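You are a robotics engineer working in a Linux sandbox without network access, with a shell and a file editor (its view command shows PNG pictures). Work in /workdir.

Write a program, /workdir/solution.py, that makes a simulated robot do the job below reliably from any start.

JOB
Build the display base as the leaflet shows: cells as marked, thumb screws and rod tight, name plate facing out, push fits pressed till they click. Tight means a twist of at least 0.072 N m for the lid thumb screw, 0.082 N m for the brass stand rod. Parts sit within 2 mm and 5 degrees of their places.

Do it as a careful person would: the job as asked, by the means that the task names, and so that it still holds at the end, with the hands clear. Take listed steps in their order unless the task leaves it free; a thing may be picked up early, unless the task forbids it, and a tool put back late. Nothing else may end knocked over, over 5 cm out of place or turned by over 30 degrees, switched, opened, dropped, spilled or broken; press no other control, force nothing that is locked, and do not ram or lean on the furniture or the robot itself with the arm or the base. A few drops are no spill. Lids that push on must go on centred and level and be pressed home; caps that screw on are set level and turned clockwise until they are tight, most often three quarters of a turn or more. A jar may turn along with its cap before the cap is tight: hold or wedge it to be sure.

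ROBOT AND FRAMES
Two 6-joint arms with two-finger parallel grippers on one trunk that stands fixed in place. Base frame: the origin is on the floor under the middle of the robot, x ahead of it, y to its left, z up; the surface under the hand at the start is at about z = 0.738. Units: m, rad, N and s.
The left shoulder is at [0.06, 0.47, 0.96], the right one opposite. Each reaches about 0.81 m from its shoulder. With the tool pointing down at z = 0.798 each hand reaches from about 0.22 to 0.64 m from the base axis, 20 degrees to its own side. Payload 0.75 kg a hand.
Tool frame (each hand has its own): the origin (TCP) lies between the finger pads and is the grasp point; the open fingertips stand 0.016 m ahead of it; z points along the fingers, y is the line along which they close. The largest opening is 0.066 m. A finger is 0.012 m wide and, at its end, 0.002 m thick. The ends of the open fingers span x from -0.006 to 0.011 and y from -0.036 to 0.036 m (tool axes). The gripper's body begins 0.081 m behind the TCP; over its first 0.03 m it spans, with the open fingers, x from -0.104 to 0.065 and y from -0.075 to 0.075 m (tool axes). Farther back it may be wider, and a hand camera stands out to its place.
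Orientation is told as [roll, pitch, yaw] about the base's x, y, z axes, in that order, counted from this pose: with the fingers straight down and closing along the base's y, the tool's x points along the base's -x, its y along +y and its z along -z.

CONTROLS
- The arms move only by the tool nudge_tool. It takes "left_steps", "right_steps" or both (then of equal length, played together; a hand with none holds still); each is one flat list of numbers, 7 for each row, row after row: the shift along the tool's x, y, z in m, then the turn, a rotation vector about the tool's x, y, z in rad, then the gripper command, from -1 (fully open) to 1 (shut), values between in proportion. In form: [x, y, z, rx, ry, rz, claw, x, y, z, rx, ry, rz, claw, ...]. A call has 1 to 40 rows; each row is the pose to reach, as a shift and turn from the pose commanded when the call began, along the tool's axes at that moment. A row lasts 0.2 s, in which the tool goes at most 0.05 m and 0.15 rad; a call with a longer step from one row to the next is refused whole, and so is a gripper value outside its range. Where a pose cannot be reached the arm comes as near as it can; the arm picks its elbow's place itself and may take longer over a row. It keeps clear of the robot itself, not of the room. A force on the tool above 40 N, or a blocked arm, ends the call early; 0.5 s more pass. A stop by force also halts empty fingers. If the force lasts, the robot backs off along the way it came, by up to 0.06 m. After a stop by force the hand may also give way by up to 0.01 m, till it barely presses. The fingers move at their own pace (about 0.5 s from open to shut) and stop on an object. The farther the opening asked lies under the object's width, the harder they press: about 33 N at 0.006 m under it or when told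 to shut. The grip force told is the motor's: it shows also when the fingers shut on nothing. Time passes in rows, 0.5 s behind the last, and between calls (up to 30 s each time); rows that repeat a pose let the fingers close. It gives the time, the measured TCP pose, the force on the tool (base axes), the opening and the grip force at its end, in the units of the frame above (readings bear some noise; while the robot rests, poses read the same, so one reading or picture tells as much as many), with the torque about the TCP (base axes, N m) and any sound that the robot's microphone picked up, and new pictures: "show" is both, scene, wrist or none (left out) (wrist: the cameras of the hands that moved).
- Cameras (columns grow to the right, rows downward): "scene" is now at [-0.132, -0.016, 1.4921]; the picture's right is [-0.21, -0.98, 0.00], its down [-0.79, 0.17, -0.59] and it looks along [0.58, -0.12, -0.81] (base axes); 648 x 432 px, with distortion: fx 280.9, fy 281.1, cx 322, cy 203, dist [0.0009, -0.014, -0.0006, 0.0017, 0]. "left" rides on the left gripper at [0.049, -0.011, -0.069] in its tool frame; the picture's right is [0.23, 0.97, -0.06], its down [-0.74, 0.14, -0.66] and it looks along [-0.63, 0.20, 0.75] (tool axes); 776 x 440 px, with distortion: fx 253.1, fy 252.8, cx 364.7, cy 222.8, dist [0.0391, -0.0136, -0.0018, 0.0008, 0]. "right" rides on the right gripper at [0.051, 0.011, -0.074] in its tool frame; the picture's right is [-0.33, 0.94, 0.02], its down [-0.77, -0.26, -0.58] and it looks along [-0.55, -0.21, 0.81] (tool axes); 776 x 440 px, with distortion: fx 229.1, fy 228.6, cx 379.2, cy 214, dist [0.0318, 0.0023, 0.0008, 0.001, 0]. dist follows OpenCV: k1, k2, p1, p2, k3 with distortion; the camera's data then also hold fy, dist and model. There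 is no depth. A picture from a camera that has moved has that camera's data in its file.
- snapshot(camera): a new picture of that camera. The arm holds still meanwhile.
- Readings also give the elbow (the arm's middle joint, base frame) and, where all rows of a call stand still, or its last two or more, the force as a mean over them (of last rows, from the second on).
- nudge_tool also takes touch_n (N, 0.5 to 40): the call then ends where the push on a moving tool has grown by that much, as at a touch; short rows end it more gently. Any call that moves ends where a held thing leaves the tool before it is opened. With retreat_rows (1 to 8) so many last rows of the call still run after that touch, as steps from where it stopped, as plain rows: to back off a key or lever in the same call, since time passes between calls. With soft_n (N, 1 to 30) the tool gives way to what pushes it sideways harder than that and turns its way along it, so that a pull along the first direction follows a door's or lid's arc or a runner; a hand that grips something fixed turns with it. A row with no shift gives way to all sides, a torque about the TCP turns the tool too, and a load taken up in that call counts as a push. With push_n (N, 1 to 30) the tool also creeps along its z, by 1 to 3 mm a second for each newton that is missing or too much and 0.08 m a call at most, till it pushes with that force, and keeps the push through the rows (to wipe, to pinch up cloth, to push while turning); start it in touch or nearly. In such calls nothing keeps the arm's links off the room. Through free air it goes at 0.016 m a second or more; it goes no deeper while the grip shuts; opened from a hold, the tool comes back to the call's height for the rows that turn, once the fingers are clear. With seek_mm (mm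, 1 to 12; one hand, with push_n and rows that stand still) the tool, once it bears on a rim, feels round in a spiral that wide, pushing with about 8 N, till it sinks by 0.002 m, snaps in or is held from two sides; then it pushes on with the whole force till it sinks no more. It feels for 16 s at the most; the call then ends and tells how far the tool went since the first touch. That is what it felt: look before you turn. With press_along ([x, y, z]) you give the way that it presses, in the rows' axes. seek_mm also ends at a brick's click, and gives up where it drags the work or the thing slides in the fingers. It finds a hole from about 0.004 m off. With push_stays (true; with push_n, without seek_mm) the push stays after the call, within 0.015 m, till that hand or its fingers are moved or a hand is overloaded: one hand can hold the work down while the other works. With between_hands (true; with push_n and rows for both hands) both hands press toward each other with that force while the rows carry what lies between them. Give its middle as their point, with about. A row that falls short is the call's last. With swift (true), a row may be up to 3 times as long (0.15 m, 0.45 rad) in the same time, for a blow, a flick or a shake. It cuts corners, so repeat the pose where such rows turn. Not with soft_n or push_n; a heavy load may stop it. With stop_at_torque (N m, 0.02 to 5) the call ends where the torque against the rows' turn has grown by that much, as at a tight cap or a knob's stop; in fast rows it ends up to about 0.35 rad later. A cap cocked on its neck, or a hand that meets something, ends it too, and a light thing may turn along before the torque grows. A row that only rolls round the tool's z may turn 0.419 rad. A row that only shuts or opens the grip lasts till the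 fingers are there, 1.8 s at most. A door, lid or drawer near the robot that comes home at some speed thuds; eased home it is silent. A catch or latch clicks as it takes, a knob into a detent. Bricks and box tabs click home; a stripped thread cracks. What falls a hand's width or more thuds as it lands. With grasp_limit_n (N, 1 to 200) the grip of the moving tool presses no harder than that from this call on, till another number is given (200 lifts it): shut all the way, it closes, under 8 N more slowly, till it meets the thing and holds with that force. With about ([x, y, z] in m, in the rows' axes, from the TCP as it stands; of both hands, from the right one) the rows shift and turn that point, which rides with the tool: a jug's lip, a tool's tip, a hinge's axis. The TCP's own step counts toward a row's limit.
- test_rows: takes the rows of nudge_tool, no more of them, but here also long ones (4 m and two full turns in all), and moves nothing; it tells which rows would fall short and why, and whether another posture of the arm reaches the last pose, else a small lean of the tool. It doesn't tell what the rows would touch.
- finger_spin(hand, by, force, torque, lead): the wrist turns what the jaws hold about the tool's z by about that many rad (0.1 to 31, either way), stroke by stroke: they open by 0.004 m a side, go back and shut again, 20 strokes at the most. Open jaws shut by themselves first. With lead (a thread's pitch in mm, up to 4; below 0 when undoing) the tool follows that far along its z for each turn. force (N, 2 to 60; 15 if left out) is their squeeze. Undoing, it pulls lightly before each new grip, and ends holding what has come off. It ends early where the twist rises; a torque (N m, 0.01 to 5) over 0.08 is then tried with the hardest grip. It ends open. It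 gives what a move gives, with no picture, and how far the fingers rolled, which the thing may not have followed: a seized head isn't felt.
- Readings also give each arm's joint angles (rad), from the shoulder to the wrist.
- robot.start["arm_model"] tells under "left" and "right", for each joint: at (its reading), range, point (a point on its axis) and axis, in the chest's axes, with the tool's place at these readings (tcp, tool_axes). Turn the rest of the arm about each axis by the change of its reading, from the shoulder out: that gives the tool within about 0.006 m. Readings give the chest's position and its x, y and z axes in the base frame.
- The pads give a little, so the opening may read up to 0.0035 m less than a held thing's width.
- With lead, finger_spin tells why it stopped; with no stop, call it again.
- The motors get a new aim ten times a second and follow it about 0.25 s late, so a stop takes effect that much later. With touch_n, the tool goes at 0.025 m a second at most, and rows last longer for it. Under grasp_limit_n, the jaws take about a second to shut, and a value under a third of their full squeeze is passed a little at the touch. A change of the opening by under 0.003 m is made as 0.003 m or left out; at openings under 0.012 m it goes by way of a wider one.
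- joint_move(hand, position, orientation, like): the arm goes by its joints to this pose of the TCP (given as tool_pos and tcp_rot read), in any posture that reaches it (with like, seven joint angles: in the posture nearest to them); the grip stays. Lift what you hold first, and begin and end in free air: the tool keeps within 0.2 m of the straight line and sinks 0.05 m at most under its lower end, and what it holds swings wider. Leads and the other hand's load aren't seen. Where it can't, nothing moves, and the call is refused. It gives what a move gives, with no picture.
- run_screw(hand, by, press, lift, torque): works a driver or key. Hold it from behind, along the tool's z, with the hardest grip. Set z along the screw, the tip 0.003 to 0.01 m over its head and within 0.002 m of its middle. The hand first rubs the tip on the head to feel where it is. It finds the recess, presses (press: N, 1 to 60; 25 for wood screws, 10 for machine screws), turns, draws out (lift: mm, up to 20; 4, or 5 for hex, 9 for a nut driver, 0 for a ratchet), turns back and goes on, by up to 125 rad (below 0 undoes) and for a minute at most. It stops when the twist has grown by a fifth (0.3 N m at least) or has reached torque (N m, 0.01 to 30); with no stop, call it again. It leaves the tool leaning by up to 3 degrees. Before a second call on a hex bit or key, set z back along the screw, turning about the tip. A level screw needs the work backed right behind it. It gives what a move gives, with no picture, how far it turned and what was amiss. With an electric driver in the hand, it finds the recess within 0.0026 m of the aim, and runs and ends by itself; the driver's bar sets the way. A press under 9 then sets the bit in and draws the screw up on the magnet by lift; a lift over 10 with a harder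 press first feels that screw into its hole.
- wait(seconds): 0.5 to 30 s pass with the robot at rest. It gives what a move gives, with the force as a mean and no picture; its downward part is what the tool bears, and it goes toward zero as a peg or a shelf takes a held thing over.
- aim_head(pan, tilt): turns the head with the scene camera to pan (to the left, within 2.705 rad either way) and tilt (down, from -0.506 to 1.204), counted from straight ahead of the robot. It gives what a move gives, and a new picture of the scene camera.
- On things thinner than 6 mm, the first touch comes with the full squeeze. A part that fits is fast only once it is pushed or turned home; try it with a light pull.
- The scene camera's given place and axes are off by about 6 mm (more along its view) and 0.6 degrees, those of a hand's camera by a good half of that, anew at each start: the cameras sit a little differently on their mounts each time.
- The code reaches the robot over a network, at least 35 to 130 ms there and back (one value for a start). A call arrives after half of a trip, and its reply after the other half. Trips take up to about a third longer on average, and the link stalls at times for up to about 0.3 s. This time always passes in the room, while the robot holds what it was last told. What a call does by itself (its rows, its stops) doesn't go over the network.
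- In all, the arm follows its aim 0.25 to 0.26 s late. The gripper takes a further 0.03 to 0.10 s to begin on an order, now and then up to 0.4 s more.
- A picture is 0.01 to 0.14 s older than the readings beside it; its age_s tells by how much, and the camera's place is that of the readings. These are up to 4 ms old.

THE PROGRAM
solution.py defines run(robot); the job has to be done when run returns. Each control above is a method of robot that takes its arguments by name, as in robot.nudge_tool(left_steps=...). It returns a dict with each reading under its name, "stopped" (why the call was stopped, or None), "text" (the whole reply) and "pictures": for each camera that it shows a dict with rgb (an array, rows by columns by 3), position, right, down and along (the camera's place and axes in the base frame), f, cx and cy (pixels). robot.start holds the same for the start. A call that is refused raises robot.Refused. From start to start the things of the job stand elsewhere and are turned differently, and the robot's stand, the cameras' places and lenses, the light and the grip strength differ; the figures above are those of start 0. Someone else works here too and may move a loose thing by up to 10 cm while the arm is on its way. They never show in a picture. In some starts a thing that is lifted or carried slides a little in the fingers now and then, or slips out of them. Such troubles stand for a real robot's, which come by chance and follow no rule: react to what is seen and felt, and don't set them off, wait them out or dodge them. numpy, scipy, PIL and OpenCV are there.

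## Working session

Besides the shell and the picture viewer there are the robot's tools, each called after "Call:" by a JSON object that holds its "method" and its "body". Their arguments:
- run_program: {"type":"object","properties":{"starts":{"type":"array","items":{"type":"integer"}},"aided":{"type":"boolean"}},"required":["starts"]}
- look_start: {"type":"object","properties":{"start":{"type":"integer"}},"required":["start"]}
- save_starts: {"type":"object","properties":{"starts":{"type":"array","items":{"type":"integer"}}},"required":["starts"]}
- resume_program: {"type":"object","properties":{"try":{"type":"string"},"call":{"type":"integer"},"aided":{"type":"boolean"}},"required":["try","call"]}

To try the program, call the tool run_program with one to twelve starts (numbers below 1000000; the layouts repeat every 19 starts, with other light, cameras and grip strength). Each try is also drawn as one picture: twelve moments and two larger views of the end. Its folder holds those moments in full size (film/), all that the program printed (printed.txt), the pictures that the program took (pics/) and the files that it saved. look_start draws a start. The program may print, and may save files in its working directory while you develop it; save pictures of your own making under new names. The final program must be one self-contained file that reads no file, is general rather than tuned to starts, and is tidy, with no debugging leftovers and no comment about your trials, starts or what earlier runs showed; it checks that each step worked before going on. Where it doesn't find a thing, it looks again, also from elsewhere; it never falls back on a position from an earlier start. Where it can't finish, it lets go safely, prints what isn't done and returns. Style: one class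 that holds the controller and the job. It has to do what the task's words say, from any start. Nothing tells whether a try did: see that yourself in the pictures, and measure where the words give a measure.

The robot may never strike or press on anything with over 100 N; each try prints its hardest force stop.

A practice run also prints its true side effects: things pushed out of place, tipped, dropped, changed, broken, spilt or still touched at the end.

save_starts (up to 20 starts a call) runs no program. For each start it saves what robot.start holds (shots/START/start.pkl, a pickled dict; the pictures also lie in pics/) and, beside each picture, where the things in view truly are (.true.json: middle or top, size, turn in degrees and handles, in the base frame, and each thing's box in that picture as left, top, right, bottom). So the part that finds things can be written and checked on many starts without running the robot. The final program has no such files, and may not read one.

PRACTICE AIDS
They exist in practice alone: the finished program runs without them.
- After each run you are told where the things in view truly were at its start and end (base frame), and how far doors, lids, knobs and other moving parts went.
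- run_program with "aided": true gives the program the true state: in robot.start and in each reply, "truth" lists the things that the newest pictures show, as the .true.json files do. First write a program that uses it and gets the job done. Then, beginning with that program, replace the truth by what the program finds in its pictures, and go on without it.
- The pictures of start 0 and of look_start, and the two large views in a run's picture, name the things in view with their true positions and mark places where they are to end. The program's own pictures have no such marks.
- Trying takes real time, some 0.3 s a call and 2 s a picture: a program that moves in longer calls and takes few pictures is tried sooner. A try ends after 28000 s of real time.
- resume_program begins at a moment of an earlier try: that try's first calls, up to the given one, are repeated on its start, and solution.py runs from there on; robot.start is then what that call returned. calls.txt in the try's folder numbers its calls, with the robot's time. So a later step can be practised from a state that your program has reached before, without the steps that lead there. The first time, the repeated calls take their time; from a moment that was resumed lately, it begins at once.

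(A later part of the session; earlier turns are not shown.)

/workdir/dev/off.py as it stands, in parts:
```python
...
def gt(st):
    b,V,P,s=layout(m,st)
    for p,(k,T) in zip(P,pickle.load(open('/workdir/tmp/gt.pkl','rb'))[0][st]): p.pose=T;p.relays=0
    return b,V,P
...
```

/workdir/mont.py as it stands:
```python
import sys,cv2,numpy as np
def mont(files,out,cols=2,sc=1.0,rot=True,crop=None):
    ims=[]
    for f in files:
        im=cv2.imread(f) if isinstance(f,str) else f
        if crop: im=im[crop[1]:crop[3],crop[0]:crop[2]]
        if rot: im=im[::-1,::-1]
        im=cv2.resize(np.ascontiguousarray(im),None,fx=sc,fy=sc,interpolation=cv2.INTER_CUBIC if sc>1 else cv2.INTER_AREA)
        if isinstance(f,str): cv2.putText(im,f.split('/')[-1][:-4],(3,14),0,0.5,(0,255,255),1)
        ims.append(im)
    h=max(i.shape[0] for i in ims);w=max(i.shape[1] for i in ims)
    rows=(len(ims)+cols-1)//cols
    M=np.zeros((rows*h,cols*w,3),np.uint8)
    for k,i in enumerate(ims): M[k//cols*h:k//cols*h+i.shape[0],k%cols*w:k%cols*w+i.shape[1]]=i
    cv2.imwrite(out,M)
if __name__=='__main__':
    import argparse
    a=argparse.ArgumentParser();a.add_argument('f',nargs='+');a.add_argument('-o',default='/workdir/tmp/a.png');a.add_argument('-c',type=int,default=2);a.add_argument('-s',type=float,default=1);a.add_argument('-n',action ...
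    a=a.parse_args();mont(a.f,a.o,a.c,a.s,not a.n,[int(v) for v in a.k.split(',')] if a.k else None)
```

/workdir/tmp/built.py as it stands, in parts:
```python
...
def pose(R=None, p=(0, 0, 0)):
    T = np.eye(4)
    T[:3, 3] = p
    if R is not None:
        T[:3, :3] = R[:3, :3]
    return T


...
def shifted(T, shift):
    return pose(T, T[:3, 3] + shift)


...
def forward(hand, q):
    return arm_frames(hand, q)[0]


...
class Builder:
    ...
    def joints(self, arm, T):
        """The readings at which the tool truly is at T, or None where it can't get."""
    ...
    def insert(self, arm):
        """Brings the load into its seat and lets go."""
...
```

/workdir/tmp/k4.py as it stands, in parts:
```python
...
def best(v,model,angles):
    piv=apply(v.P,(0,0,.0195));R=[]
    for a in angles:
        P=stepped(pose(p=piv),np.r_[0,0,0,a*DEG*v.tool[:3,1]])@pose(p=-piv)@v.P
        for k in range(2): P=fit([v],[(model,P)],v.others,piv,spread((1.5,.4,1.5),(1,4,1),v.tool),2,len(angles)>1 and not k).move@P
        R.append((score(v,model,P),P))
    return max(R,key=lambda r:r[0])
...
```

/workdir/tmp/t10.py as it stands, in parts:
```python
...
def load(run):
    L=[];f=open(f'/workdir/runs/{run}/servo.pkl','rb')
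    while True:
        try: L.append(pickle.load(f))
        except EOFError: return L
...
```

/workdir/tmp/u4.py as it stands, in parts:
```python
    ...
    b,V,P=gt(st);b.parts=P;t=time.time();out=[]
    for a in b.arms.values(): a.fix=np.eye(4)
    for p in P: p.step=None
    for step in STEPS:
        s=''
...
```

```bash
cd /workdir && cat dev/off.py dev/hooks.py; cat tmp/w4.py; cat src/a_geom.py | sed -n 1,154p
```

```text
"""offline helpers"""
import sys;sys.path.insert(0,'/workdir/dev');sys.path.insert(0,'/workdir')
from mock import *
from mont import mont
m=module()
globals().update({k:v for k,v in vars(m).items() if k[0]!='_'})
U=np.array([1e3,1e3,1e3,57.3,57.3,57.3])
def crop(v,c,half,things=(),others=(),size=300,gamma=1,label='',upright=True):
    """crop round the world point c, half in m"""
    u=project(v,c);h=half*v.f[0]/apply(inv(v.pose),c)[2];k=size/(2*h)
    d=unit(project(v,c+1e-3*UP)-u) if upright else np.array([0,1.])
    R=np.array([[-d[1],d[0]],[-d[0],-d[1]]])
    A=np.c_[k*R,size/2-k*R@u]
    im=cv2.warpAffine(v.rgb[...,::-1].astype(np.float32),A,(size,size),flags=cv2.INTER_CUBIC)
    im=(255*(im.clip(0,255)/255)**gamma).astype(np.uint8)
    if things:
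        for p in visible_edges(v,things,others,max(1.2,6/k)).pixel@A[:,:2].T+A[:,2]: cv2.circle(im,tuple(int(round(x*8)) for x in p),5,(0,255,0),-1,cv2.LINE_AA,3)
    cv2.putText(im,label,(3,13),0,.45,(0,255,255),1)
    return im
def show(ims,cols=4): mont(ims,'/workdir/tmp/a.png',cols,rot=False)
def centre(p): return apply(p.pose,(p.model.low+p.model.high)/2)
def near(V,c,n): return sorted([v for v in V if at_pixels(v.valid,project(v,c)) and cast(v.cover,v.pose[:3,3],unit(c-v.pose[:3,3])[None])[3][0]<0],key=lambda v:norm(v.pose[:3,3]-c))[:n]
def gt(st):
    b,V,P,s=layout(m,st)
    for p,(k,T) in zip(P,pickle.load(open('/workdir/tmp/gt.pkl','rb'))[0][st]): p.pose=T;p.relays=0
    return b,V,P
def state(run,n):
    b=Builder.__new__(Builder);d=pickle.load(open(f'/workdir/runs/{run}/state_{n}.pkl','rb'));d.pop('_truth');vars(b).update(d)
    bp,mp=b.box.pose,b.mat.pose;b.set_scale(b.scale);b.box.pose,b.mat.pose=bp,mp
    for p in b.parts: p.model=solid(PART_SHAPES[p.kind],b.scale);p.relays=getattr(p,"relays",0)
    return b
def seen(run,n):
    """a saved picture with the things as they were believed"""
    d=pickle.load(open(f'/workdir/runs/{run}/v/{n:04d}.pkl','rb'));v=Record(**d['view']);v.rgb=cv2.imread(f'/workdir/runs/{run}/v/{n:04d}.jpg')[...,::-1].astype(np.float32);v.log=np.log(v.rgb+12)
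    v.valid=np.unpackbits(v.valid)[:v.rgb[...,0].size].reshape(v.rgb.shape[:2]).astype(bool);v.cover=fingers_at(v.tool,v.width);v.n=n
    v.things=[Record(kind=k,pose=T,held=h,placed=pl,model=solid({'mat':mat_shapes,'box':box_shapes}.get(k,lambda:PART_SHAPES[k])(),d['scale'])) for k,T,h,pl in d['things']];return v
def searched(run,n):
    b=state(run,f's{n}');V=pickle.load(open(f'/workdir/runs/{run}/views_{n}.pkl','rb'))
    for v in V: v.rgb=v.rgb.astype(np.float32);v.log=np.log(v.rgb+12);v.arm=b.arms[v.arm]
    return b,V
"""development wrapper: builds the sources, logs calls, saves and restores the controller state"""
import glob,sys,time,pickle,os,types,json,traceback
os.environ['OMP_NUM_THREADS']=os.environ['OPENBLAS_NUM_THREADS']='1'
def source(): return ''.join(open(f).read() for f in sorted(glob.glob('/workdir/src/*.py')))
def module(path=None):
    m=types.ModuleType('built');sys.modules['built']=m;t=source();path=path or '/workdir/tmp/built.py';open(path,'w').write(t)
    exec(compile(t,path,'exec'),m.__dict__);m.cv2.setNumThreads(1);m.np.set_printoptions(precision=2,suppress=True,linewidth=200);return m
class Proxy:
    def __init__(s,robot,n=0): s._r=robot;s.n=n;s.start=robot.start;s.Refused=robot.Refused;s.truth={};s.last=robot.start;s.wall=0;s.note(robot.start)
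    def note(s,r):
        t=r.get('truth')
        if t:
            s.seen=t if isinstance(t,list) else t['things']
            for x in (t if isinstance(t,list) else t['things']):
                if 'size' in x:
                    L=s.truth.setdefault(x['name'],[]);L[:]=[u for u in L if sum((a-b)**2 for a,b in zip(u['centre'],x['centre']))>.01**2]+[x]
    def __getattr__(s,k):
        f=getattr(s._r,k)
        def g(**kw):
            t=time.time()
            try: r=f(**kw)
            finally: s.n+=1;s.wall+=time.time()-t
            s.note(r)
            if 'left_width' in r: s.last=r
            s.reply=r
            return r
        return g
def log(*a):
    with open('log.txt','a') as f: print(*a,file=f)
def save(b,name=None):
    d={k:v for k,v in vars(b).items() if k!='robot'};d['_truth']=b.robot.truth
    pickle.dump(d,open(f'state_{name or b.robot.n}.pkl','wb'));log('saved',b.robot.n)
def restore(cls,robot,path,n):
    b=cls.__new__(cls);d=pickle.load(open(path,'rb'));b.robot=Proxy(robot,n);b.robot.truth=d.pop('_truth');vars(b).update(d);return b
import sys;sys.path.insert(0,'/workdir/dev')
from off import *
b=state('036_start25',510);v=seen('036_start25',516);v.arm=b.arms[v.arm]
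for t,u in zip((b.mat,b.box,*b.parts),v.things): t.pose=u.pose
b.look=lambda a:v;b.observe(v.arm)
part=b.loose('plate')[0];things=b.scenery(part);expect(v,things);middle=apply(part.pose,part.model.middle);doubt=spread((4,4,.7),(2,2,8))
for k in (.15,.3,.5,1):
    r=fit([v],[(part.model,part.pose)],things,middle,k*doubt,3,k>.3,swell_of(part.model));T=r.move@part.pose
    print(k,r.share,r.count,r.closeness,colour_match([v],part.model,T),merit([v],'plate',part.model,things,T,r.share),step_between(part.pose,T)*U)
T,s=b.refit([v],part,doubt);print(s,colour_match([v],part.model,T),merit([v],'plate',part.model,things,T,s),step_between(part.pose,T)*U)
ims=[]
for f in sorted(glob.glob('runs/036_start21/v/*.pkl')):
    n=int(f[-8:-4])
    if n>555: break
    v=seen('036_start21',n);P=[t for t in v.things if t.kind=='plate']
    if not P: continue
    c=apply(P[0].pose,P[0].model.middle)
    if near([v],c,1) and norm(v.pose[:3,3]-c)<.2: ims.append(crop(v,c,.045,[(P[0].model,P[0].pose)],size=180,label=str(n)))
show(ims[::max(1,len(ims)//16)][:16],8)
"""Builds the display base with two soft arms, guided by their hand cameras.

Every thing has a small solid model. Fitting its edges to a picture tells where the
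hand truly is, where a loose part lies and how a held part sits in the fingers.
"""
import copy
import itertools
import math
import re
from types import SimpleNamespace as Record

import cv2
import numpy as np
from scipy import ndimage
from scipy.linalg import block_diag
from scipy.spatial import ConvexHull
from scipy.spatial.transform import Rotation

MM = 0.001
DEG = math.pi / 180
UP = np.array([0.0, 0.0, 1.0])


# ---------------------------------------------------------------- poses

def rx(a):
    c, s = math.cos(a), math.sin(a)
    return np.array([[1, 0, 0], [0, c, -s], [0, s, c]])


def ry(a):
    c, s = math.cos(a), math.sin(a)
    return np.array([[c, 0, s], [0, 1, 0], [-s, 0, c]])


def rz(a):
    c, s = math.cos(a), math.sin(a)
    return np.array([[c, -s, 0], [s, c, 0], [0, 0, 1]])


def turn(vector):
    return cv2.Rodrigues(np.array(vector, float))[0]


def turn_vector(R):
    return Rotation.from_matrix(R[:3, :3]).as_rotvec()


def norm(v):
    return np.linalg.norm(v, axis=-1)


def unit(v):
    return v / (norm(v)[..., None] + 1e-12)


def turn_onto(a, b):
    """The shortest turn that takes the unit vector a onto b."""
    axis = np.cross(a, b)
    return turn(unit(axis) * math.atan2(norm(axis), a @ b))


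def wrap(angle):
    return (angle + math.pi) % (2 * math.pi) - math.pi


def pose(R=None, p=(0, 0, 0)):
    T = np.eye(4)
    T[:3, 3] = p
    if R is not None:
        T[:3, :3] = R[:3, :3]
    return T


def inv(T):
    return pose(T[:3, :3].T, -T[:3, :3].T @ T[:3, 3])


def apply(T, points):
    return np.asarray(points) @ T[:3, :3].T + T[:3, 3]


def shifted(T, shift):
    return pose(T, T[:3, 3] + shift)


def stepped(T, step):
    """T shifted, and turned about its own origin, both in the outer frame's axes."""
    return pose(turn(step[3:6]) @ T[:3, :3], T[:3, 3] + step[:3])


def step_between(A, B):
    return np.r_[B[:3, 3] - A[:3, 3], turn_vector(B[:3, :3] @ A[:3, :3].T)]


# ---------------------------------------------------------------- arms

HANDS = ("left", "right")
POINTING_DOWN = np.diag([-1.0, 1.0, -1.0])
SHOULDER = {"left": np.array([0.06, 0.47, 0.96]), "right": np.array([0.06, -0.47, 0.96])}
UPPER_ARM = np.array([0.05955, 0.0, 0.3])
FOREARM = 0.3
WRIST_TO_TCP = 0.1998
JOINT_LOW = np.array([-3.0, -1.7, 0.42, -2.6, 0.2, -3.03])
JOINT_HIGH = np.array([3.0, 1.2, 2.9, 2.6, 2.15, 3.03])


def arm_frames(hand, q):
    """The tool's pose and the arm's Jacobian at the joint angles q."""
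    waist = rz(q[0])
    upper = waist @ ry(q[1])
    fore = upper @ ry(q[2])
    rolled = fore @ rz(q[3])
    R = rolled @ ry(q[4]) @ rz(q[5])
    elbow = SHOULDER[hand] + upper @ UPPER_ARM
    wrist = elbow + FOREARM * fore[:, 2]
    tcp = wrist + WRIST_TO_TCP * R[:, 2]
    axes = np.array([UP, waist[:, 1], waist[:, 1], fore[:, 2], rolled[:, 1], R[:, 2]])
    points = np.array([SHOULDER[hand], SHOULDER[hand], elbow, wrist, wrist, wrist])
    return pose(R, tcp), np.c_[np.cross(axes, tcp - points), axes].T


def forward(hand, q):
    return arm_frames(hand, q)[0]


def joints_for(hand, T):
    """The joint angles (elbow up) for a pose of the tool; beyond its length the arm is stretched out."""
    x, y, z = T[:3, 3] - WRIST_TO_TCP * T[:3, 2] - SHOULDER[hand]
    upper, kink = math.hypot(*UPPER_ARM), math.atan2(UPPER_ARM[0], UPPER_ARM[2])
    cosine = (x * x + y * y + z * z - upper ** 2 - FOREARM ** 2) / (2 * upper * FOREARM)
    bend, waist = math.acos(min(1.0, max(-1.0, cosine))), math.atan2(y, x)
    lean = math.atan2(math.hypot(x, y), z) - math.atan2(FOREARM * math.sin(bend), upper + FOREARM * cosine)
    W = (rz(waist) @ ry(lean + bend)).T @ T[:3, :3]
    return np.array([waist, lean - kink, bend + kink, math.atan2(W[1, 2], W[0, 2]),
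                     math.acos(min(1.0, W[2, 2])), math.atan2(W[2, 1], -W[2, 0])])


def weight_torques(q):
    """About what the arm's own weight asks of each joint (N m)."""
    fore = q[1] + q[2]
    along, across = math.cos(q[4]), math.sin(q[4])
    hand = 0.47 * (math.sin(fore) * along + math.cos(fore) * math.cos(q[3]) * across)
    elbow = 3.73 * math.sin(fore) + hand
    return np.array([0, 6.14 * math.sin(q[1]) + 1.05 * math.cos(q[1]) + elbow, elbow,
                     -0.47 * math.sin(fore) * math.sin(q[3]) * across,
                     0.47 * (math.sin(fore) * math.cos(q[3]) * along + math.cos(fore) * across), 0])


def read_pose(reply, hand):
    roll, pitch, yaw = reply[hand + "_tcp_rot"]
    return pose(rz(yaw) @ ry(pitch) @ rx(roll) @ POINTING_DOWN, reply[hand + "_tool_pos"])
```

```bash
cd /workdir && export OMP_NUM_THREADS=1 OPENBLAS_NUM_THREADS=1 && cat > tmp/x1.py <<'E'
import sys;sys.path.insert(0,'/workdir/dev')
from off import *
# tool tilt in the lamp pokes
for run in sorted(glob.glob('runs/03[56]_start*')):
    L=open(run+'/log.txt').read().splitlines();S=[]
    with open(run+'/sends.pkl','rb') as f:
        while True:
            try:S.append(pickle.load(f))
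            except EOFError:break
    S={s['n']:s for s in S};mode=None;out=[]
    for l in L:
        w=l.split()
        if len(w)<3: continue
        if w[1]=='=====':mode=None
        if w[1]=='POKE': mode=w[2];first=True
        if mode=='lamp' and w[1]=='>>' and w[2]=='press_home':
            s=S[int(w[0][1:-1])];T=forward(s['hand'],s['q']);last=w[3]
            if first: out.append('| %s tilt %.0f/%.0f q2 %.2f'%(s['hand'][0],math.asin(T[2,0])/DEG,math.asin(T[2,1])/DEG,s['q'][2]));first=False
        if mode=='lamp' and 'heard: snap' in l: out.append('SNAP '+last)
        if mode=='lamp' and w[1]=='SETBACK': out.append('FAIL');mode=None
    print(run[5:],*out)
for st in range(19):
    try: b,V,P=gt(st)
    except Exception as e: print(st,e);continue
    row=[]
    for x in (-52,52):
        p=np.array([x,32,29+5+17+3])*b.scale*MM;best=[]
        for tilt in (0,4,7.5,11,15,22):
            qs=[]
            for arm in b.arms.values():
                for yaw in range(0,360,15):
                  for sg in (1,-1):
                    T=pose(rz(yaw*DEG)@ry(sg*tilt*DEG)@POINTING_DOWN,p)@pose(p=-TIP);q=b.joints(arm,shifted(T,.008*UP))
                    if q is not None: qs.append(q[2])
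            best.append(max(qs,default=0))
        row.append(np.array(best))
    print(st,*row)
E
python tmp/x1.py
```

```text
035_start19
035_start20
035_start22
035_start28
035_start30 | r tilt -8/-2 q2 0.86 FAIL | r tilt 10/-1 q2 0.82 FAIL | r tilt 9/-3 q2 0.79 FAIL | r tilt 1/-3 q2 1.18 FAIL | r tilt -4/-2 q2 1.17 SNAP 18
035_start32
035_start33 | r tilt 4/-2 q2 1.27 SNAP 9
035_start34 | l tilt -18/1 q2 0.84 FAIL | l tilt -18/1 q2 0.87 FAIL | l tilt -16/6 q2 0.76 FAIL | r tilt -23/-2 q2 0.91 FAIL
036_start21 | r tilt -9/1 q2 0.70 SNAP 12 | r tilt 2/0 q2 0.99 SNAP 15
036_start24 | l tilt -17/3 q2 0.91 FAIL | r tilt -9/-0 q2 0.94 FAIL | r tilt -8/-2 q2 0.81 FAIL | r tilt 7/-1 q2 0.85 SNAP 27
036_start25
036_start31 | r tilt -10/2 q2 0.79 SNAP 24
036_start35 | r tilt -20/-0 q2 0.97 FAIL | r tilt 13/3 q2 0.75 FAIL | r tilt -17/4 q2 0.82 FAIL
036_start36 | r tilt -4/-3 q2 1.17 SNAP 15
036_start37
036_start38 | r tilt 3/-1 q2 0.79 SNAP 9Traceback (most recent call last):
  File "/workdir/tmp/x1.py", line 33, in <module>
    T=pose(rz(yaw*DEG)@ry(sg*tilt*DEG)@POINTING_DOWN,p)@pose(p=-TIP);q=b.joints(arm,shifted(T,.008*UP))
                                                                       ~~~~~~~~^^^^^^^^^^^^^^^^^^^^^^^^
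  File "/workdir/tmp/built.py", line 969, in joints
    T = inv(arm.fix @ self.base(arm.errors)) @ T
            ^^^^^^^
AttributeError: 'types.SimpleNamespace' object has no attribute 'fix'
```

```bash
cd /workdir && export OMP_NUM_THREADS=1 OPENBLAS_NUM_THREADS=1 && cat dev/mock.py | head -40; cat tmp/u4.py | head -30; python - <<'E'
t=open('/workdir/tmp/x1.py').read()
t=t[:t.index('# tool tilt')]+t[t.index('for st in range(19)'):].replace("    row=[]\n","    row=[]\n    for a in b.arms.values(): a.fix=np.eye(4)\n")
open('/workdir/tmp/x2.py','w').write(t)
E
python tmp/x2.py
```

```text
from hooks import *
NAMES={'base lid':'lid','name plate':'plate','battery cell':'cell','dimmer board':'board','flasher module':'flasher','lid thumb screw':'screw','dimmer cap':'cap','uplight lamp':'lamp','brass stand rod':'rod','hull mount':'mount'}
def truths(st):
    L=[]
    for c in ('scene','left','right'):
        for t in json.load(open(f'/workdir/shots/{st%19}/pics/000_{c}.true.json'))['things']:
            if not any(t['name']==u['name'] and t['centre']==u['centre'] for u in L): L.append(t)
    return L
def true_kit(m,L):
    tr={t['name']:t for t in L};b=tr['display base box']
    return m.pose(m.rz(b['yaw']*m.DEG),(*b['centre'][:2],b['foot_top_z'][0])),tr['display base board']['size'][0]/.8
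def true_parts(m,L,s):
    K,_=true_kit(m,L);out=[];np=m.np
    for t in L:
        k=NAMES.get(t['name'])
        if not k: continue
        mod=m.solid(m.PART_SHAPES[k],s);R=m.rz(t['yaw']*m.DEG)
        if k=='cell': R=R@m.ry(np.pi/2)
        elif t['tilt']>50: R=R@m.rz(np.pi/2)@m.ry(np.pi/2)
        out.append(m.Record(kind=k,model=mod,pose=m.inv(K)@m.pose(R,t['centre'])@m.pose(p=-(mod.low+mod.high)/2),tilt=t['tilt'],seat=None))
    return out
def mock(m,st):
    L=truths(st);b=m.Builder(m.Record(start=pickle.load(open(f'/workdir/shots/{st}/start.pkl','rb'))));b.kit,s=true_kit(m,L);b.set_scale(s)
    b.parts=true_parts(m,L,s);v=m.make_view(b.robot.start['pictures']['scene']);b.furniture=m.find_leaflet(m.moved_view(v,m.inv(m.find_kit(v)[0])));return b
def load_run(m,run,name='survey'):
    np=m.np;b=m.Builder.__new__(m.Builder);d=pickle.load(open(f'/workdir/runs/{run}/state_{name}.pkl','rb'));d.pop('_truth');vars(b).update(d);b.set_scale(b.scale)
    V=pickle.load(open(f'/workdir/runs/{run}/views.pkl','rb'))
    for v in V: v.rgb=v.rgb.astype(np.float32);v.log=np.log(v.rgb+12);v.arm=b.arms[v.arm]
    return b,V

def survey_run(st): return {0:'007',13:'007'}.get(st,'011' if st<10 else '012')+f'_start{st}'
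def layout(m,st):
    b,V=load_run(m,survey_run(st));L=truths(st);K,s=true_kit(m,L);return b,V,true_parts(m,L,s),s
import sys;sys.path.insert(0,'/workdir/dev')
from off import *
def desc(b,p,plan): return f"{plan.arm.hand[0]}{plan.cost:.1f}"+','.join(f"{round(math.asin(b.grasp_pose(plan.grasp,S,0)[2,0])/DEG):+d}" for S in (plan.start,plan.end))
for st in map(int,sys.argv[1:]):
    b,V,P=gt(st);b.parts=P;t=time.time();out=[]
    for a in b.arms.values(): a.fix=np.eye(4)
    for p in P: p.step=None
    for step in STEPS:
        s=''
        for k in range(4):
            c=[(pl.cost,i,pl,p) for i,p in enumerate(b.loose(step.kind)) if (pl:=b.route(p,b.goal(step)))]
            if not c: s+='NONE';p=(b.loose(step.kind)+[None])[0];break
            _,_,pl,p=min(c);s+=desc(b,p,pl)
            if pl.final: break
            s+='>';p.pose=pl.end
        if p: p.pose=b.goal(step);p.step=step
        out.append(step.kind[:2]+':'+s)
    print(st,*out,'%.0fs'%(time.time()-t),flush=True)
0 [0.   0.   0.   0.65 0.83 1.06] [0.86 1.   1.1  1.19 1.29 1.44]
1 [0.   0.58 0.76 0.9  1.03 1.22] [1.04 1.15 1.24 1.32 1.41 1.54]
2 [0.   0.45 0.68 0.84 0.98 1.17] [1.08 1.19 1.28 1.36 1.45 1.59]
3 [1.16 1.26 1.34 1.42 1.5  1.63] [1.5  1.58 1.64 1.7  1.77 1.88]
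4 [1.19 1.29 1.37 1.45 1.53 1.66] [1.56 1.63 1.7  1.76 1.83 1.94]
5 [0.   0.   0.   0.5  0.73 0.99] [0.65 0.83 0.96 1.07 1.17 1.34]
6 [1.09 1.2  1.28 1.36 1.45 1.59] [1.42 1.5  1.57 1.64 1.71 1.83]
7 [0.   0.   0.   0.   0.64 0.92] [0.77 0.93 1.04 1.14 1.24 1.4 ]
8 [1.18 1.28 1.36 1.44 1.52 1.65] [1.51 1.59 1.65 1.71 1.78 1.89]
9 [0.75 0.91 1.03 1.13 1.23 1.39] [1.11 1.21 1.29 1.37 1.46 1.59]
10 [0.67 0.85 0.97 1.08 1.19 1.35] [1.18 1.28 1.36 1.44 1.52 1.65]
11 [0.61 0.8  0.93 1.05 1.16 1.33] [1.27 1.36 1.43 1.5  1.58 1.7 ]
12 [0.   0.52 0.72 0.86 1.   1.19] [1.1  1.21 1.3  1.38 1.46 1.6 ]
13 [0.   0.59 0.77 0.91 1.04 1.23] [0.72 0.88 1.   1.1  1.21 1.37]
14 [0.   0.63 0.79 0.92 1.05 1.23] [1.11 1.22 1.3  1.38 1.47 1.6 ]
15 [0.   0.   0.   0.   0.   0.77] [0.   0.   0.43 0.67 0.84 1.05]
16 [0.   0.   0.   0.67 0.84 1.06] [0.95 1.07 1.17 1.26 1.35 1.5 ]
17 [0.73 0.89 1.01 1.11 1.22 1.38] [1.23 1.32 1.4  1.47 1.55 1.68]
18 [0.   0.55 0.74 0.88 1.02 1.21] [1.01 1.13 1.22 1.3  1.39 1.53]
```

```bash
cd /workdir && for s in 36 24 25 31 35 37 38 21; do echo == $s; grep -E "SWING|NOTE|SETBACK|=====.*(rod|lamp)" runs/036_start$s/log.txt | awk '/SWING/{printf "\n%s %s %s arc %s tilt %s: ",$1,$2,$3,$4,$6} /NOTE/{printf "%.1f/%s ",$3,$4} /SETBACK/{printf "!!%s %s %s %s %s ",$4,$5,$6,$7,$8}'; echo; done
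```

```text
== 36

[326] SWING right arc 340 tilt 0: 4.0/0.040 3.1/0.022 2.5/0.033 1.9/0.066 1.2/0.135 0.9/0.128 
[362] SWING right arc 340 tilt 0: 3.9/0.041 3.3/-0.003 2.7/0.046 2.0/0.059 !!right arm was stopped in 
[400] SWING right arc 340 tilt 0: !!right arm was stopped in 
[415] SWING right arc 340 tilt 0: !!right arm was stopped in 
[431] SWING right arc 340 tilt 0: !!right arm was stopped in 
[630] SWING right arc 335 tilt 0: 6.5/0.018 6.3/0.017 5.9/-0.010 5.3/-0.009 4.8/0.018 4.0/0.060 1.6/0.045 1.2/0.111 0.8/0.038 0.6/0.087 0.4/0.084 
== 24

[363] SWING right arc 335 tilt 0: 4.7/0.044 3.9/0.037 3.3/0.088 2.5/0.013 1.9/0.116 1.4/0.117 1.4/0.121 
[405] SWING left arc 170 tilt -12: 4.2/0.048 3.9/0.036 3.7/0.027 3.3/0.014 3.1/0.030 2.7/0.040 2.3/-0.014 2.0/0.033 1.7/0.001 1.4/0.122 1.2/0.101 1.1/0.151 1.1/0.107 !!left arm was stopped in !!left arm was stopped in !!lamp does not click poke<fasten<build !!lamp does not click poke<fasten<build 
[771] SWING right arc 170 tilt -12: 6.7/0.004 6.5/0.075 6.2/0.059 6.2/0.014 5.7/0.038 5.2/0.053 4.7/0.054 4.2/0.076 3.8/0.028 3.0/0.047 2.4/0.046 1.9/0.057 1.5/0.050 1.1/0.009 0.7/0.020 0.3/0.150 -0.1/0.112 -0.2/0.142 !!right arm finds no free 
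== 25

[366] SWING right arc 340 tilt 0: 3.6/0.029 2.8/0.060 2.3/0.079 1.6/0.032 0.9/0.197 
[396] SWING right arc 340 tilt 0: 3.8/0.059 3.4/0.036 2.9/0.053 2.5/0.061 1.9/0.124 1.5/0.105 1.5/0.158 !!fingers missed the plate pick<fetch<place<build 
[623] SWING right arc 335 tilt 0: 5.1/0.031 5.0/0.052 4.8/0.049 4.4/0.025 4.0/0.055 3.4/0.063 2.8/0.114 2.2/0.112 1.7/0.084 
== 31
!!left arm was stopped in !!right arm was stopped in 
[339] SWING right arc 340 tilt 0: 3.0/0.027 2.8/0.068 2.3/0.052 1.9/0.129 1.4/0.118 1.1/0.103 
[375] SWING right arc 150 tilt -22: 3.5/0.043 3.4/0.031 3.0/0.041 2.7/-0.015 2.6/-0.013 2.3/0.056 1.9/0.037 1.6/0.014 1.3/0.052 1.2/0.152 0.9/0.161 1.0/0.171 !!left arm can't reach that !!left arm can't reach that 
[684] SWING right arc 340 tilt 0: 6.4/0.040 6.3/0.026 6.3/0.047 6.0/0.070 5.4/0.016 4.9/0.054 4.3/0.054 1.7/0.087 1.2/0.109 1.0/0.090 0.9/0.096 
== 35
!!flasher is not where it 
[369] SWING right arc 335 tilt 0: 4.2/0.018 3.8/0.058 2.9/-0.022 2.2/-0.025 1.6/0.006 0.7/0.152 0.4/0.136 0.7/0.129 
[416] SWING right arc 140 tilt -30: 4.5/0.049 4.2/0.003 3.9/0.055 3.7/0.001 3.4/0.013 3.2/0.009 2.7/-0.019 2.5/-0.023 2.2/0.095 1.8/0.063 1.5/-0.015 1.2/0.001 1.0/0.158 0.8/0.170 0.6/0.164 0.8/0.176 !!right arm was stopped in !!lamp does not click poke<fasten<build !!lamp does not click poke<fasten<build !!right arm fell short halted<follow<travel<insert<place<build 
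== 37

[375] SWING right arc 340 tilt 0: 3.5/0.015 3.2/-0.027 2.6/0.038 1.4/0.065 0.7/0.154 0.5/0.188 
[411] SWING right arc 150 tilt -12: 3.9/0.028 3.4/0.053 3.3/0.016 2.9/0.059 2.6/0.011 2.4/0.043 2.0/0.061 1.8/0.056 1.6/0.039 1.1/0.107 0.8/0.078 0.9/0.071 0.9/0.138 0.9/0.182 
[648] SWING right arc 340 tilt 0: 6.9/-0.002 6.6/0.024 6.3/0.022 5.8/0.024 5.2/0.038 4.5/0.038 3.5/0.061 2.5/0.171 0.5/0.138 
== 38

[372] SWING right arc 340 tilt 0: 4.8/0.064 4.2/0.031 3.1/0.052 2.9/-0.004 2.3/0.191 0.9/0.195 
[409] SWING right arc 135 tilt -30: 4.5/0.030 4.4/0.006 4.0/0.003 3.9/0.008 3.6/0.035 3.4/0.043 3.1/0.019 2.8/0.033 2.6/-0.010 2.2/0.032 1.9/0.040 1.5/0.082 1.4/0.192 1.3/0.150 1.1/0.110 
[654] SWING right arc 335 tilt 0: 5.9/0.023 5.8/0.038 5.5/0.037 5.3/0.047 4.8/0.067 3.6/0.052 1.5/0.102 1.2/0.086 1.0/0.077 0.8/0.059 
== 21

[360] SWING right arc 340 tilt 0: 4.2/0.086 3.7/0.008 2.8/0.005 2.2/0.152 1.6/0.075 1.5/0.042 1.5/0.155 
[402] SWING left arc 340 tilt 0: 4.0/0.004 3.6/0.059 2.8/0.042 2.3/0.162 1.7/0.131 !!plate is not where it !!fingers missed the plate pick<fetch<place<build !!fingers missed the plate pick<fetch<place<build 
[771] SWING right arc 335 tilt 0: 6.7/0.022 6.5/0.009 6.3/0.025 5.9/-0.015 5.4/0.009 4.7/0.014 4.0/0.006 1.8/0.042 1.5/0.040 1.3/0.072 1.1/0.040 1.0/0.109 
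```

```bash
cd /workdir && export OMP_NUM_THREADS=1 OPENBLAS_NUM_THREADS=1 && cat > tmp/x3.py <<'E'
import sys;sys.path.insert(0,'/workdir/dev')
from off import *
np.set_printoptions(precision=3)
for run in sorted(glob.glob('runs/%s_start*'%sys.argv[1])):
    L=open(run+'/log.txt').read().splitlines();S=[]
    with open(run+'/sends.pkl','rb') as f:
        while True:
            try:S.append(pickle.load(f))
            except EOFError:break
    sw=[(int(l.split()[0][1:-1]),l) for l in L if 'SWING' in l]+[(9999,'')]
    gf=[float(l.split()[-1]) for l in L if ' grip 0.0 ' in l]
    print(run[5:],'grip %.1f'%np.median(gf))
    for (a,l),(b,_) in zip(sw,sw[1:]):
        X=[s for s in S if a<s['n']<=b];tw=[i for i,s in enumerate(X) if s['by']==['bear','twist'] ]
        def est(s): return np.array([-s['wrench'][3:]@forward(s['hand'],s['q'])[:3,2],-10*(s['q']-s['aim'])[5]])
        tw=[i for i in tw if i-1 not in tw]
        if len(tw)<4: continue
        E=np.array([est(X[i]) for i in tw]);B=np.array([est(X[i+2]) for i in tw[:-1] if i+2<len(X)])
        print('  ',' '.join(l.split()[2:]),'free',E[:-4].mean(0),'tight',E[-3:].T.ravel(),'back',B.mean(0),B.std(0))
E
python tmp/x3.py 036 2>&1 | grep -v Warn
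```

```text
036_start21 grip 33.0
   right 340 tilt 0 z 32 free [0.017 0.049] tight [0.06  0.04  0.15  0.09  0.043 0.16 ] back [-0.032 -0.08 ] [0.013 0.043]
   left 340 tilt 0 z 32 free [-0.008  0.015] tight [0.021 0.173 0.121 0.063 0.152 0.14 ] back [-0.009 -0.062] [0.013 0.017]
   right 335 tilt 0 z 113 free [0.026 0.002] tight [0.082 0.052 0.118 0.062 0.029 0.101] back [-0.017 -0.08 ] [0.014 0.026]
036_start24 grip 29.9
   right 335 tilt 0 z 32 free [0.047 0.066] tight [0.109 0.092 0.1   0.123 0.141 0.142] back [ 0.002 -0.033] [0.024 0.017]
   left 170 tilt -12 z 33 free [0.005 0.042] tight [0.096 0.113 0.087 0.103 0.184 0.125] back [ 0.005 -0.026] [0.025 0.028]
   right 170 tilt -12 z 72 free [0.02  0.066] tight [0.121 0.104 0.108 0.172 0.115 0.171] back [-0.009 -0.028] [0.022 0.023]
036_start25 grip 33.0
   right 340 tilt 0 z 32 free [-0.004  0.061] tight [0.054 0.036 0.192 0.104 0.027 0.202] back [ 0.003 -0.06 ] [0.037 0.029]
   right 340 tilt 0 z 32 free [0.03  0.069] tight [0.113 0.101 0.112 0.134 0.109 0.204] back [ 0.004 -0.047] [0.027 0.016]
   right 335 tilt 0 z 112 free [0.024 0.06 ] tight [0.084 0.056 0.062 0.143 0.168 0.106] back [ 0.005 -0.027] [0.021 0.028]
036_start31 grip 29.0
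   right 340 tilt 0 z 32 free [0.033 0.062] tight [0.064 0.081 0.085 0.195 0.154 0.121] back [-0.017 -0.019] [0.027 0.018]
   right 150 tilt -22 z 33 free [0.016 0.03 ] tight [0.096 0.12  0.128 0.191 0.183 0.193] back [-0.001 -0.017] [0.016 0.043]
   right 340 tilt 0 z 115 free [0.019 0.069] tight [0.094 0.075 0.064 0.122 0.106 0.128] back [-0.012 -0.01 ] [0.023 0.018]
036_start35 grip 33.1
   right 335 tilt 0 z 33 free [0.008 0.006] tight [0.155 0.101 0.12  0.149 0.171 0.139] back [ 0.017 -0.031] [0.025 0.025]
   right 140 tilt -30 z 33 free [0.007 0.026] tight [0.138 0.13  0.133 0.156 0.153 0.172] back [-0.008 -0.024] [0.03  0.032]
036_start36 grip 24.9
   right 340 tilt 0 z 33 free [0.013 0.049] tight [0.062 0.142 0.133 0.07  0.128 0.122] back [ 0.01 -0.04] [0.023 0.024]
   right 340 tilt 0 z 33 free [-0.001  0.083] tight [ 0.006  0.029 -0.036  0.085  0.089 -0.   ] back [-0.002 -0.056] [0.019 0.03 ]
   right 335 tilt 0 z 117 free [0.021 0.018] tight [0.025 0.099 0.09  0.051 0.075 0.079] back [-0.019 -0.087] [0.019 0.018]
036_start37 grip 29.0
   right 340 tilt 0 z 32 free [-0.013  0.002] tight [0.058 0.126 0.139 0.073 0.182 0.237] back [ 0.008 -0.044] [0.008 0.027]
   right 150 tilt -12 z 33 free [0.026 0.067] tight [0.013 0.138 0.142 0.127 0.134 0.217] back [ 0.009 -0.04 ] [0.015 0.035]
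   right 340 tilt 0 z 114 free [0.004 0.039] tight [0.054 0.142 0.118 0.068 0.199 0.158] back [-0.017 -0.021] [0.034 0.019]
036_start38 grip 30.9
   right 340 tilt 0 z 33 free [0.031 0.064] tight [-0.005  0.15   0.165 -0.002  0.232  0.224] back [ 0.007 -0.047] [0.026 0.011]
   right 135 tilt -30 z 33 free [0.026 0.011] tight [0.165 0.111 0.095 0.169 0.148 0.095] back [-0.012  0.012] [0.013 0.034]
   right 335 tilt 0 z 117 free [0.018 0.07 ] tight [0.049 0.061 0.041 0.123 0.093 0.077] back [-0.006 -0.045] [0.026 0.024]
```

```bash
cd /workdir && grep -l PROBE runs/*/log.txt runs/*/printed.txt 2>/dev/null; for f in $(grep -l PROBE runs/*/log.txt); do echo $f; grep ' grip 0.0 ' $f | tail -1; grep PROBE $f | cut -c1-260 | head -24; done; ls runs/036_start36 | head -30; ls tmp/*.py | tr '\n' ' '
```

```text
runs/034_start22/log.txt
runs/034_start29/log.txt
runs/034_start22/log.txt
[563] grip 0.0 -> 28.9 32.9
[173] PROBE screw -4 -2.9 -0.09 -0.141 
[174] PROBE screw -8 -6.6 -0.07 -0.202 
[175] PROBE screw -12 -10.6 -0.14 -0.204 
[176] PROBE screw -16 -14.7 -0.09 -0.183 
[178] PROBE screw -20 -18.9 -0.09 -0.139 TRUE [78.  0. 32.] yaw 6.0 tilt 0 box [0.439, -0.173] -90.0
[179] PROBE screw -24 -23.1 -0.08 -0.108 
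[180] PROBE screw -28 -26.7 -0.13 -0.174 
[181] PROBE screw -32 -31.0 -0.03 -0.121 
[182] PROBE screw -36 -35.0 -0.05 -0.118 
[184] PROBE screw -40 -39.3 -0.05 -0.081 TRUE [78.  0. 32.] yaw 27.0 tilt 0 box [0.439, -0.173] -90.0
[185] PROBE screw -50 -49.1 -0.07 -0.109 
[187] PROBE screw -60 -59.2 -0.04 -0.099 TRUE [78.  0. 32.] yaw 47.0 tilt 0 box [0.439, -0.173] -90.0
[189] PROBE screw -80 -79.1 -0.08 -0.106 TRUE [78.  0. 32.] yaw 67.0 tilt 0 box [0.439, -0.173] -90.0
[191] PROBE screw -100 -99.3 -0.01 -0.066 TRUE [78.  0. 32.] yaw 87.0 tilt 0 box [0.439, -0.173] -90.0
[192] PROBE screw -90 -90.3 0.06 0.099 
[194] PROBE screw -80 -80.2 0.03 0.081 TRUE [78.  0. 32.] yaw 68.0 tilt 0 box [0.439, -0.173] -90.0
[195] PROBE screw -70 -70.0 0.01 0.055 
[197] PROBE screw -60 -60.0 -0.02 0.049 TRUE [78.  0. 32.] yaw 48.0 tilt 0 box [0.439, -0.173] -90.0
[198] PROBE screw -50 -49.9 0.01 0.038 
[200] PROBE screw -40 -40.6 0.13 0.152 TRUE [78.  0. 32.] yaw 29.0 tilt 0 box [0.439, -0.173] -90.0
[201] PROBE screw -36 -36.0 0.06 0.045 
[202] PROBE screw -32 -32.6 0.13 0.151 
[203] PROBE screw -28 -28.9 0.15 0.210 
[204] PROBE screw -24 -24.3 0.04 0.096 
runs/034_start29/log.txt
[517] grip 0.0 -> 28.3 27.0
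[172] PROBE screw -4 -2.4 -0.13 -0.203 
[173] PROBE screw -8 -6.5 -0.17 -0.183 
[174] PROBE screw -12 -10.4 -0.18 -0.195 
[175] PROBE screw -16 -14.9 -0.09 -0.120 
[177] PROBE screw -20 -18.7 -0.12 -0.156 TRUE [77.  -0.7 32. ] yaw 141.0 tilt 0 box [0.471, -0.138] -88.0
[178] PROBE screw -24 -22.9 -0.1 -0.120 
[179] PROBE screw -28 -26.6 -0.15 -0.165 
[180] PROBE screw -32 -30.4 -0.12 -0.195 
[181] PROBE screw -36 -35.1 -0.08 -0.086 
[183] PROBE screw -40 -38.7 -0.15 -0.148 TRUE [77.  -0.7 32. ] yaw 149.0 tilt 0 box [0.471, -0.138] -88.0
[184] PROBE screw -50 -48.6 -0.16 -0.175 
[186] PROBE screw -60 -59.2 -0.06 -0.070 TRUE [77.1  0.3 32. ] yaw 170.0 tilt 0 box [0.471, -0.138] -88.0
[188] PROBE screw -80 -79.0 -0.05 -0.097 TRUE [77.1  0.3 32. ] yaw -170.0 tilt 0 box [0.471, -0.138] -88.0
[190] PROBE screw -100 -99.2 -0.07 -0.055 TRUE [76.1  0.3 32. ] yaw -150.0 tilt 0 box [0.471, -0.138] -88.0
[191] PROBE screw -90 -89.5 -0.02 -0.003 
[193] PROBE screw -80 -79.7 0.02 0.029 TRUE [76.1  0.3 32. ] yaw -169.0 tilt 0 box [0.471, -0.138] -88.0
[194] PROBE screw -70 -70.2 -0.02 0.104 
[196] PROBE screw -60 -60.2 0.06 0.119 TRUE [76.1  0.3 32. ] yaw 172.0 tilt 0 box [0.471, -0.138] -88.0
[197] PROBE screw -50 -50.5 0.09 0.165 
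[199] PROBE screw -40 -40.7 0.11 0.194 TRUE [76.1  0.3 32. ] yaw 156.0 tilt 0 box [0.471, -0.138] -88.0
[200] PROBE screw -36 -36.8 0.12 0.212 
[201] PROBE screw -32 -33.0 0.14 0.248 
[202] PROBE screw -28 -28.8 0.14 0.217 
[203] PROBE screw -24 -25.0 0.14 0.253 
built.py
calls.txt
crops
film
film.png
joints.pkl
log.txt
pics
printed.txt
sends.pkl
solution.py
state_120.pkl
state_132.pkl
state_158.pkl
state_174.pkl
state_183.pkl
state_200.pkl
state_210.pkl
state_235.pkl
state_263.pkl
state_281.pkl
state_308.pkl
state_326.pkl
state_362.pkl
state_400.pkl
state_41.pkl
state_415.pkl
state_431.pkl
state_441.pkl
state_452.pkl
tmp/all.py tmp/built.py tmp/built0.py tmp/built10.py tmp/d_bak.py tmp/e1.py tmp/e2.py tmp/ed1.py tmp/err.py tmp/err2.py tmp/err3.py tmp/err4.py tmp/err5.py tmp/err6.py tmp/k1.py tmp/k2.py tmp/k3.py tmp/k4.py tmp/k5.py tmp/k6.py tmp/k7.py tmp/k8.py tmp/k9.py tmp/lay.py tmp/lay2.py tmp/lay3.py tmp/p1.py tmp/p2.py tmp/p3.py tmp/r1.py tmp/servo.py tmp/t1.py tmp/t10.py tmp/t11.py tmp/t2.py tmp/t3.py tmp/t4.py tmp/t5.py tmp/t6.py tmp/t7.py tmp/t8.py tmp/t9.py tmp/u1.py tmp/u2.py tmp/u3.py tmp/u4.py tmp/v1.py tmp/w1.py tmp/w2.py tmp/w3.py tmp/w4.py tmp/x1.py tmp/x2.py tmp/x3.py 
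```

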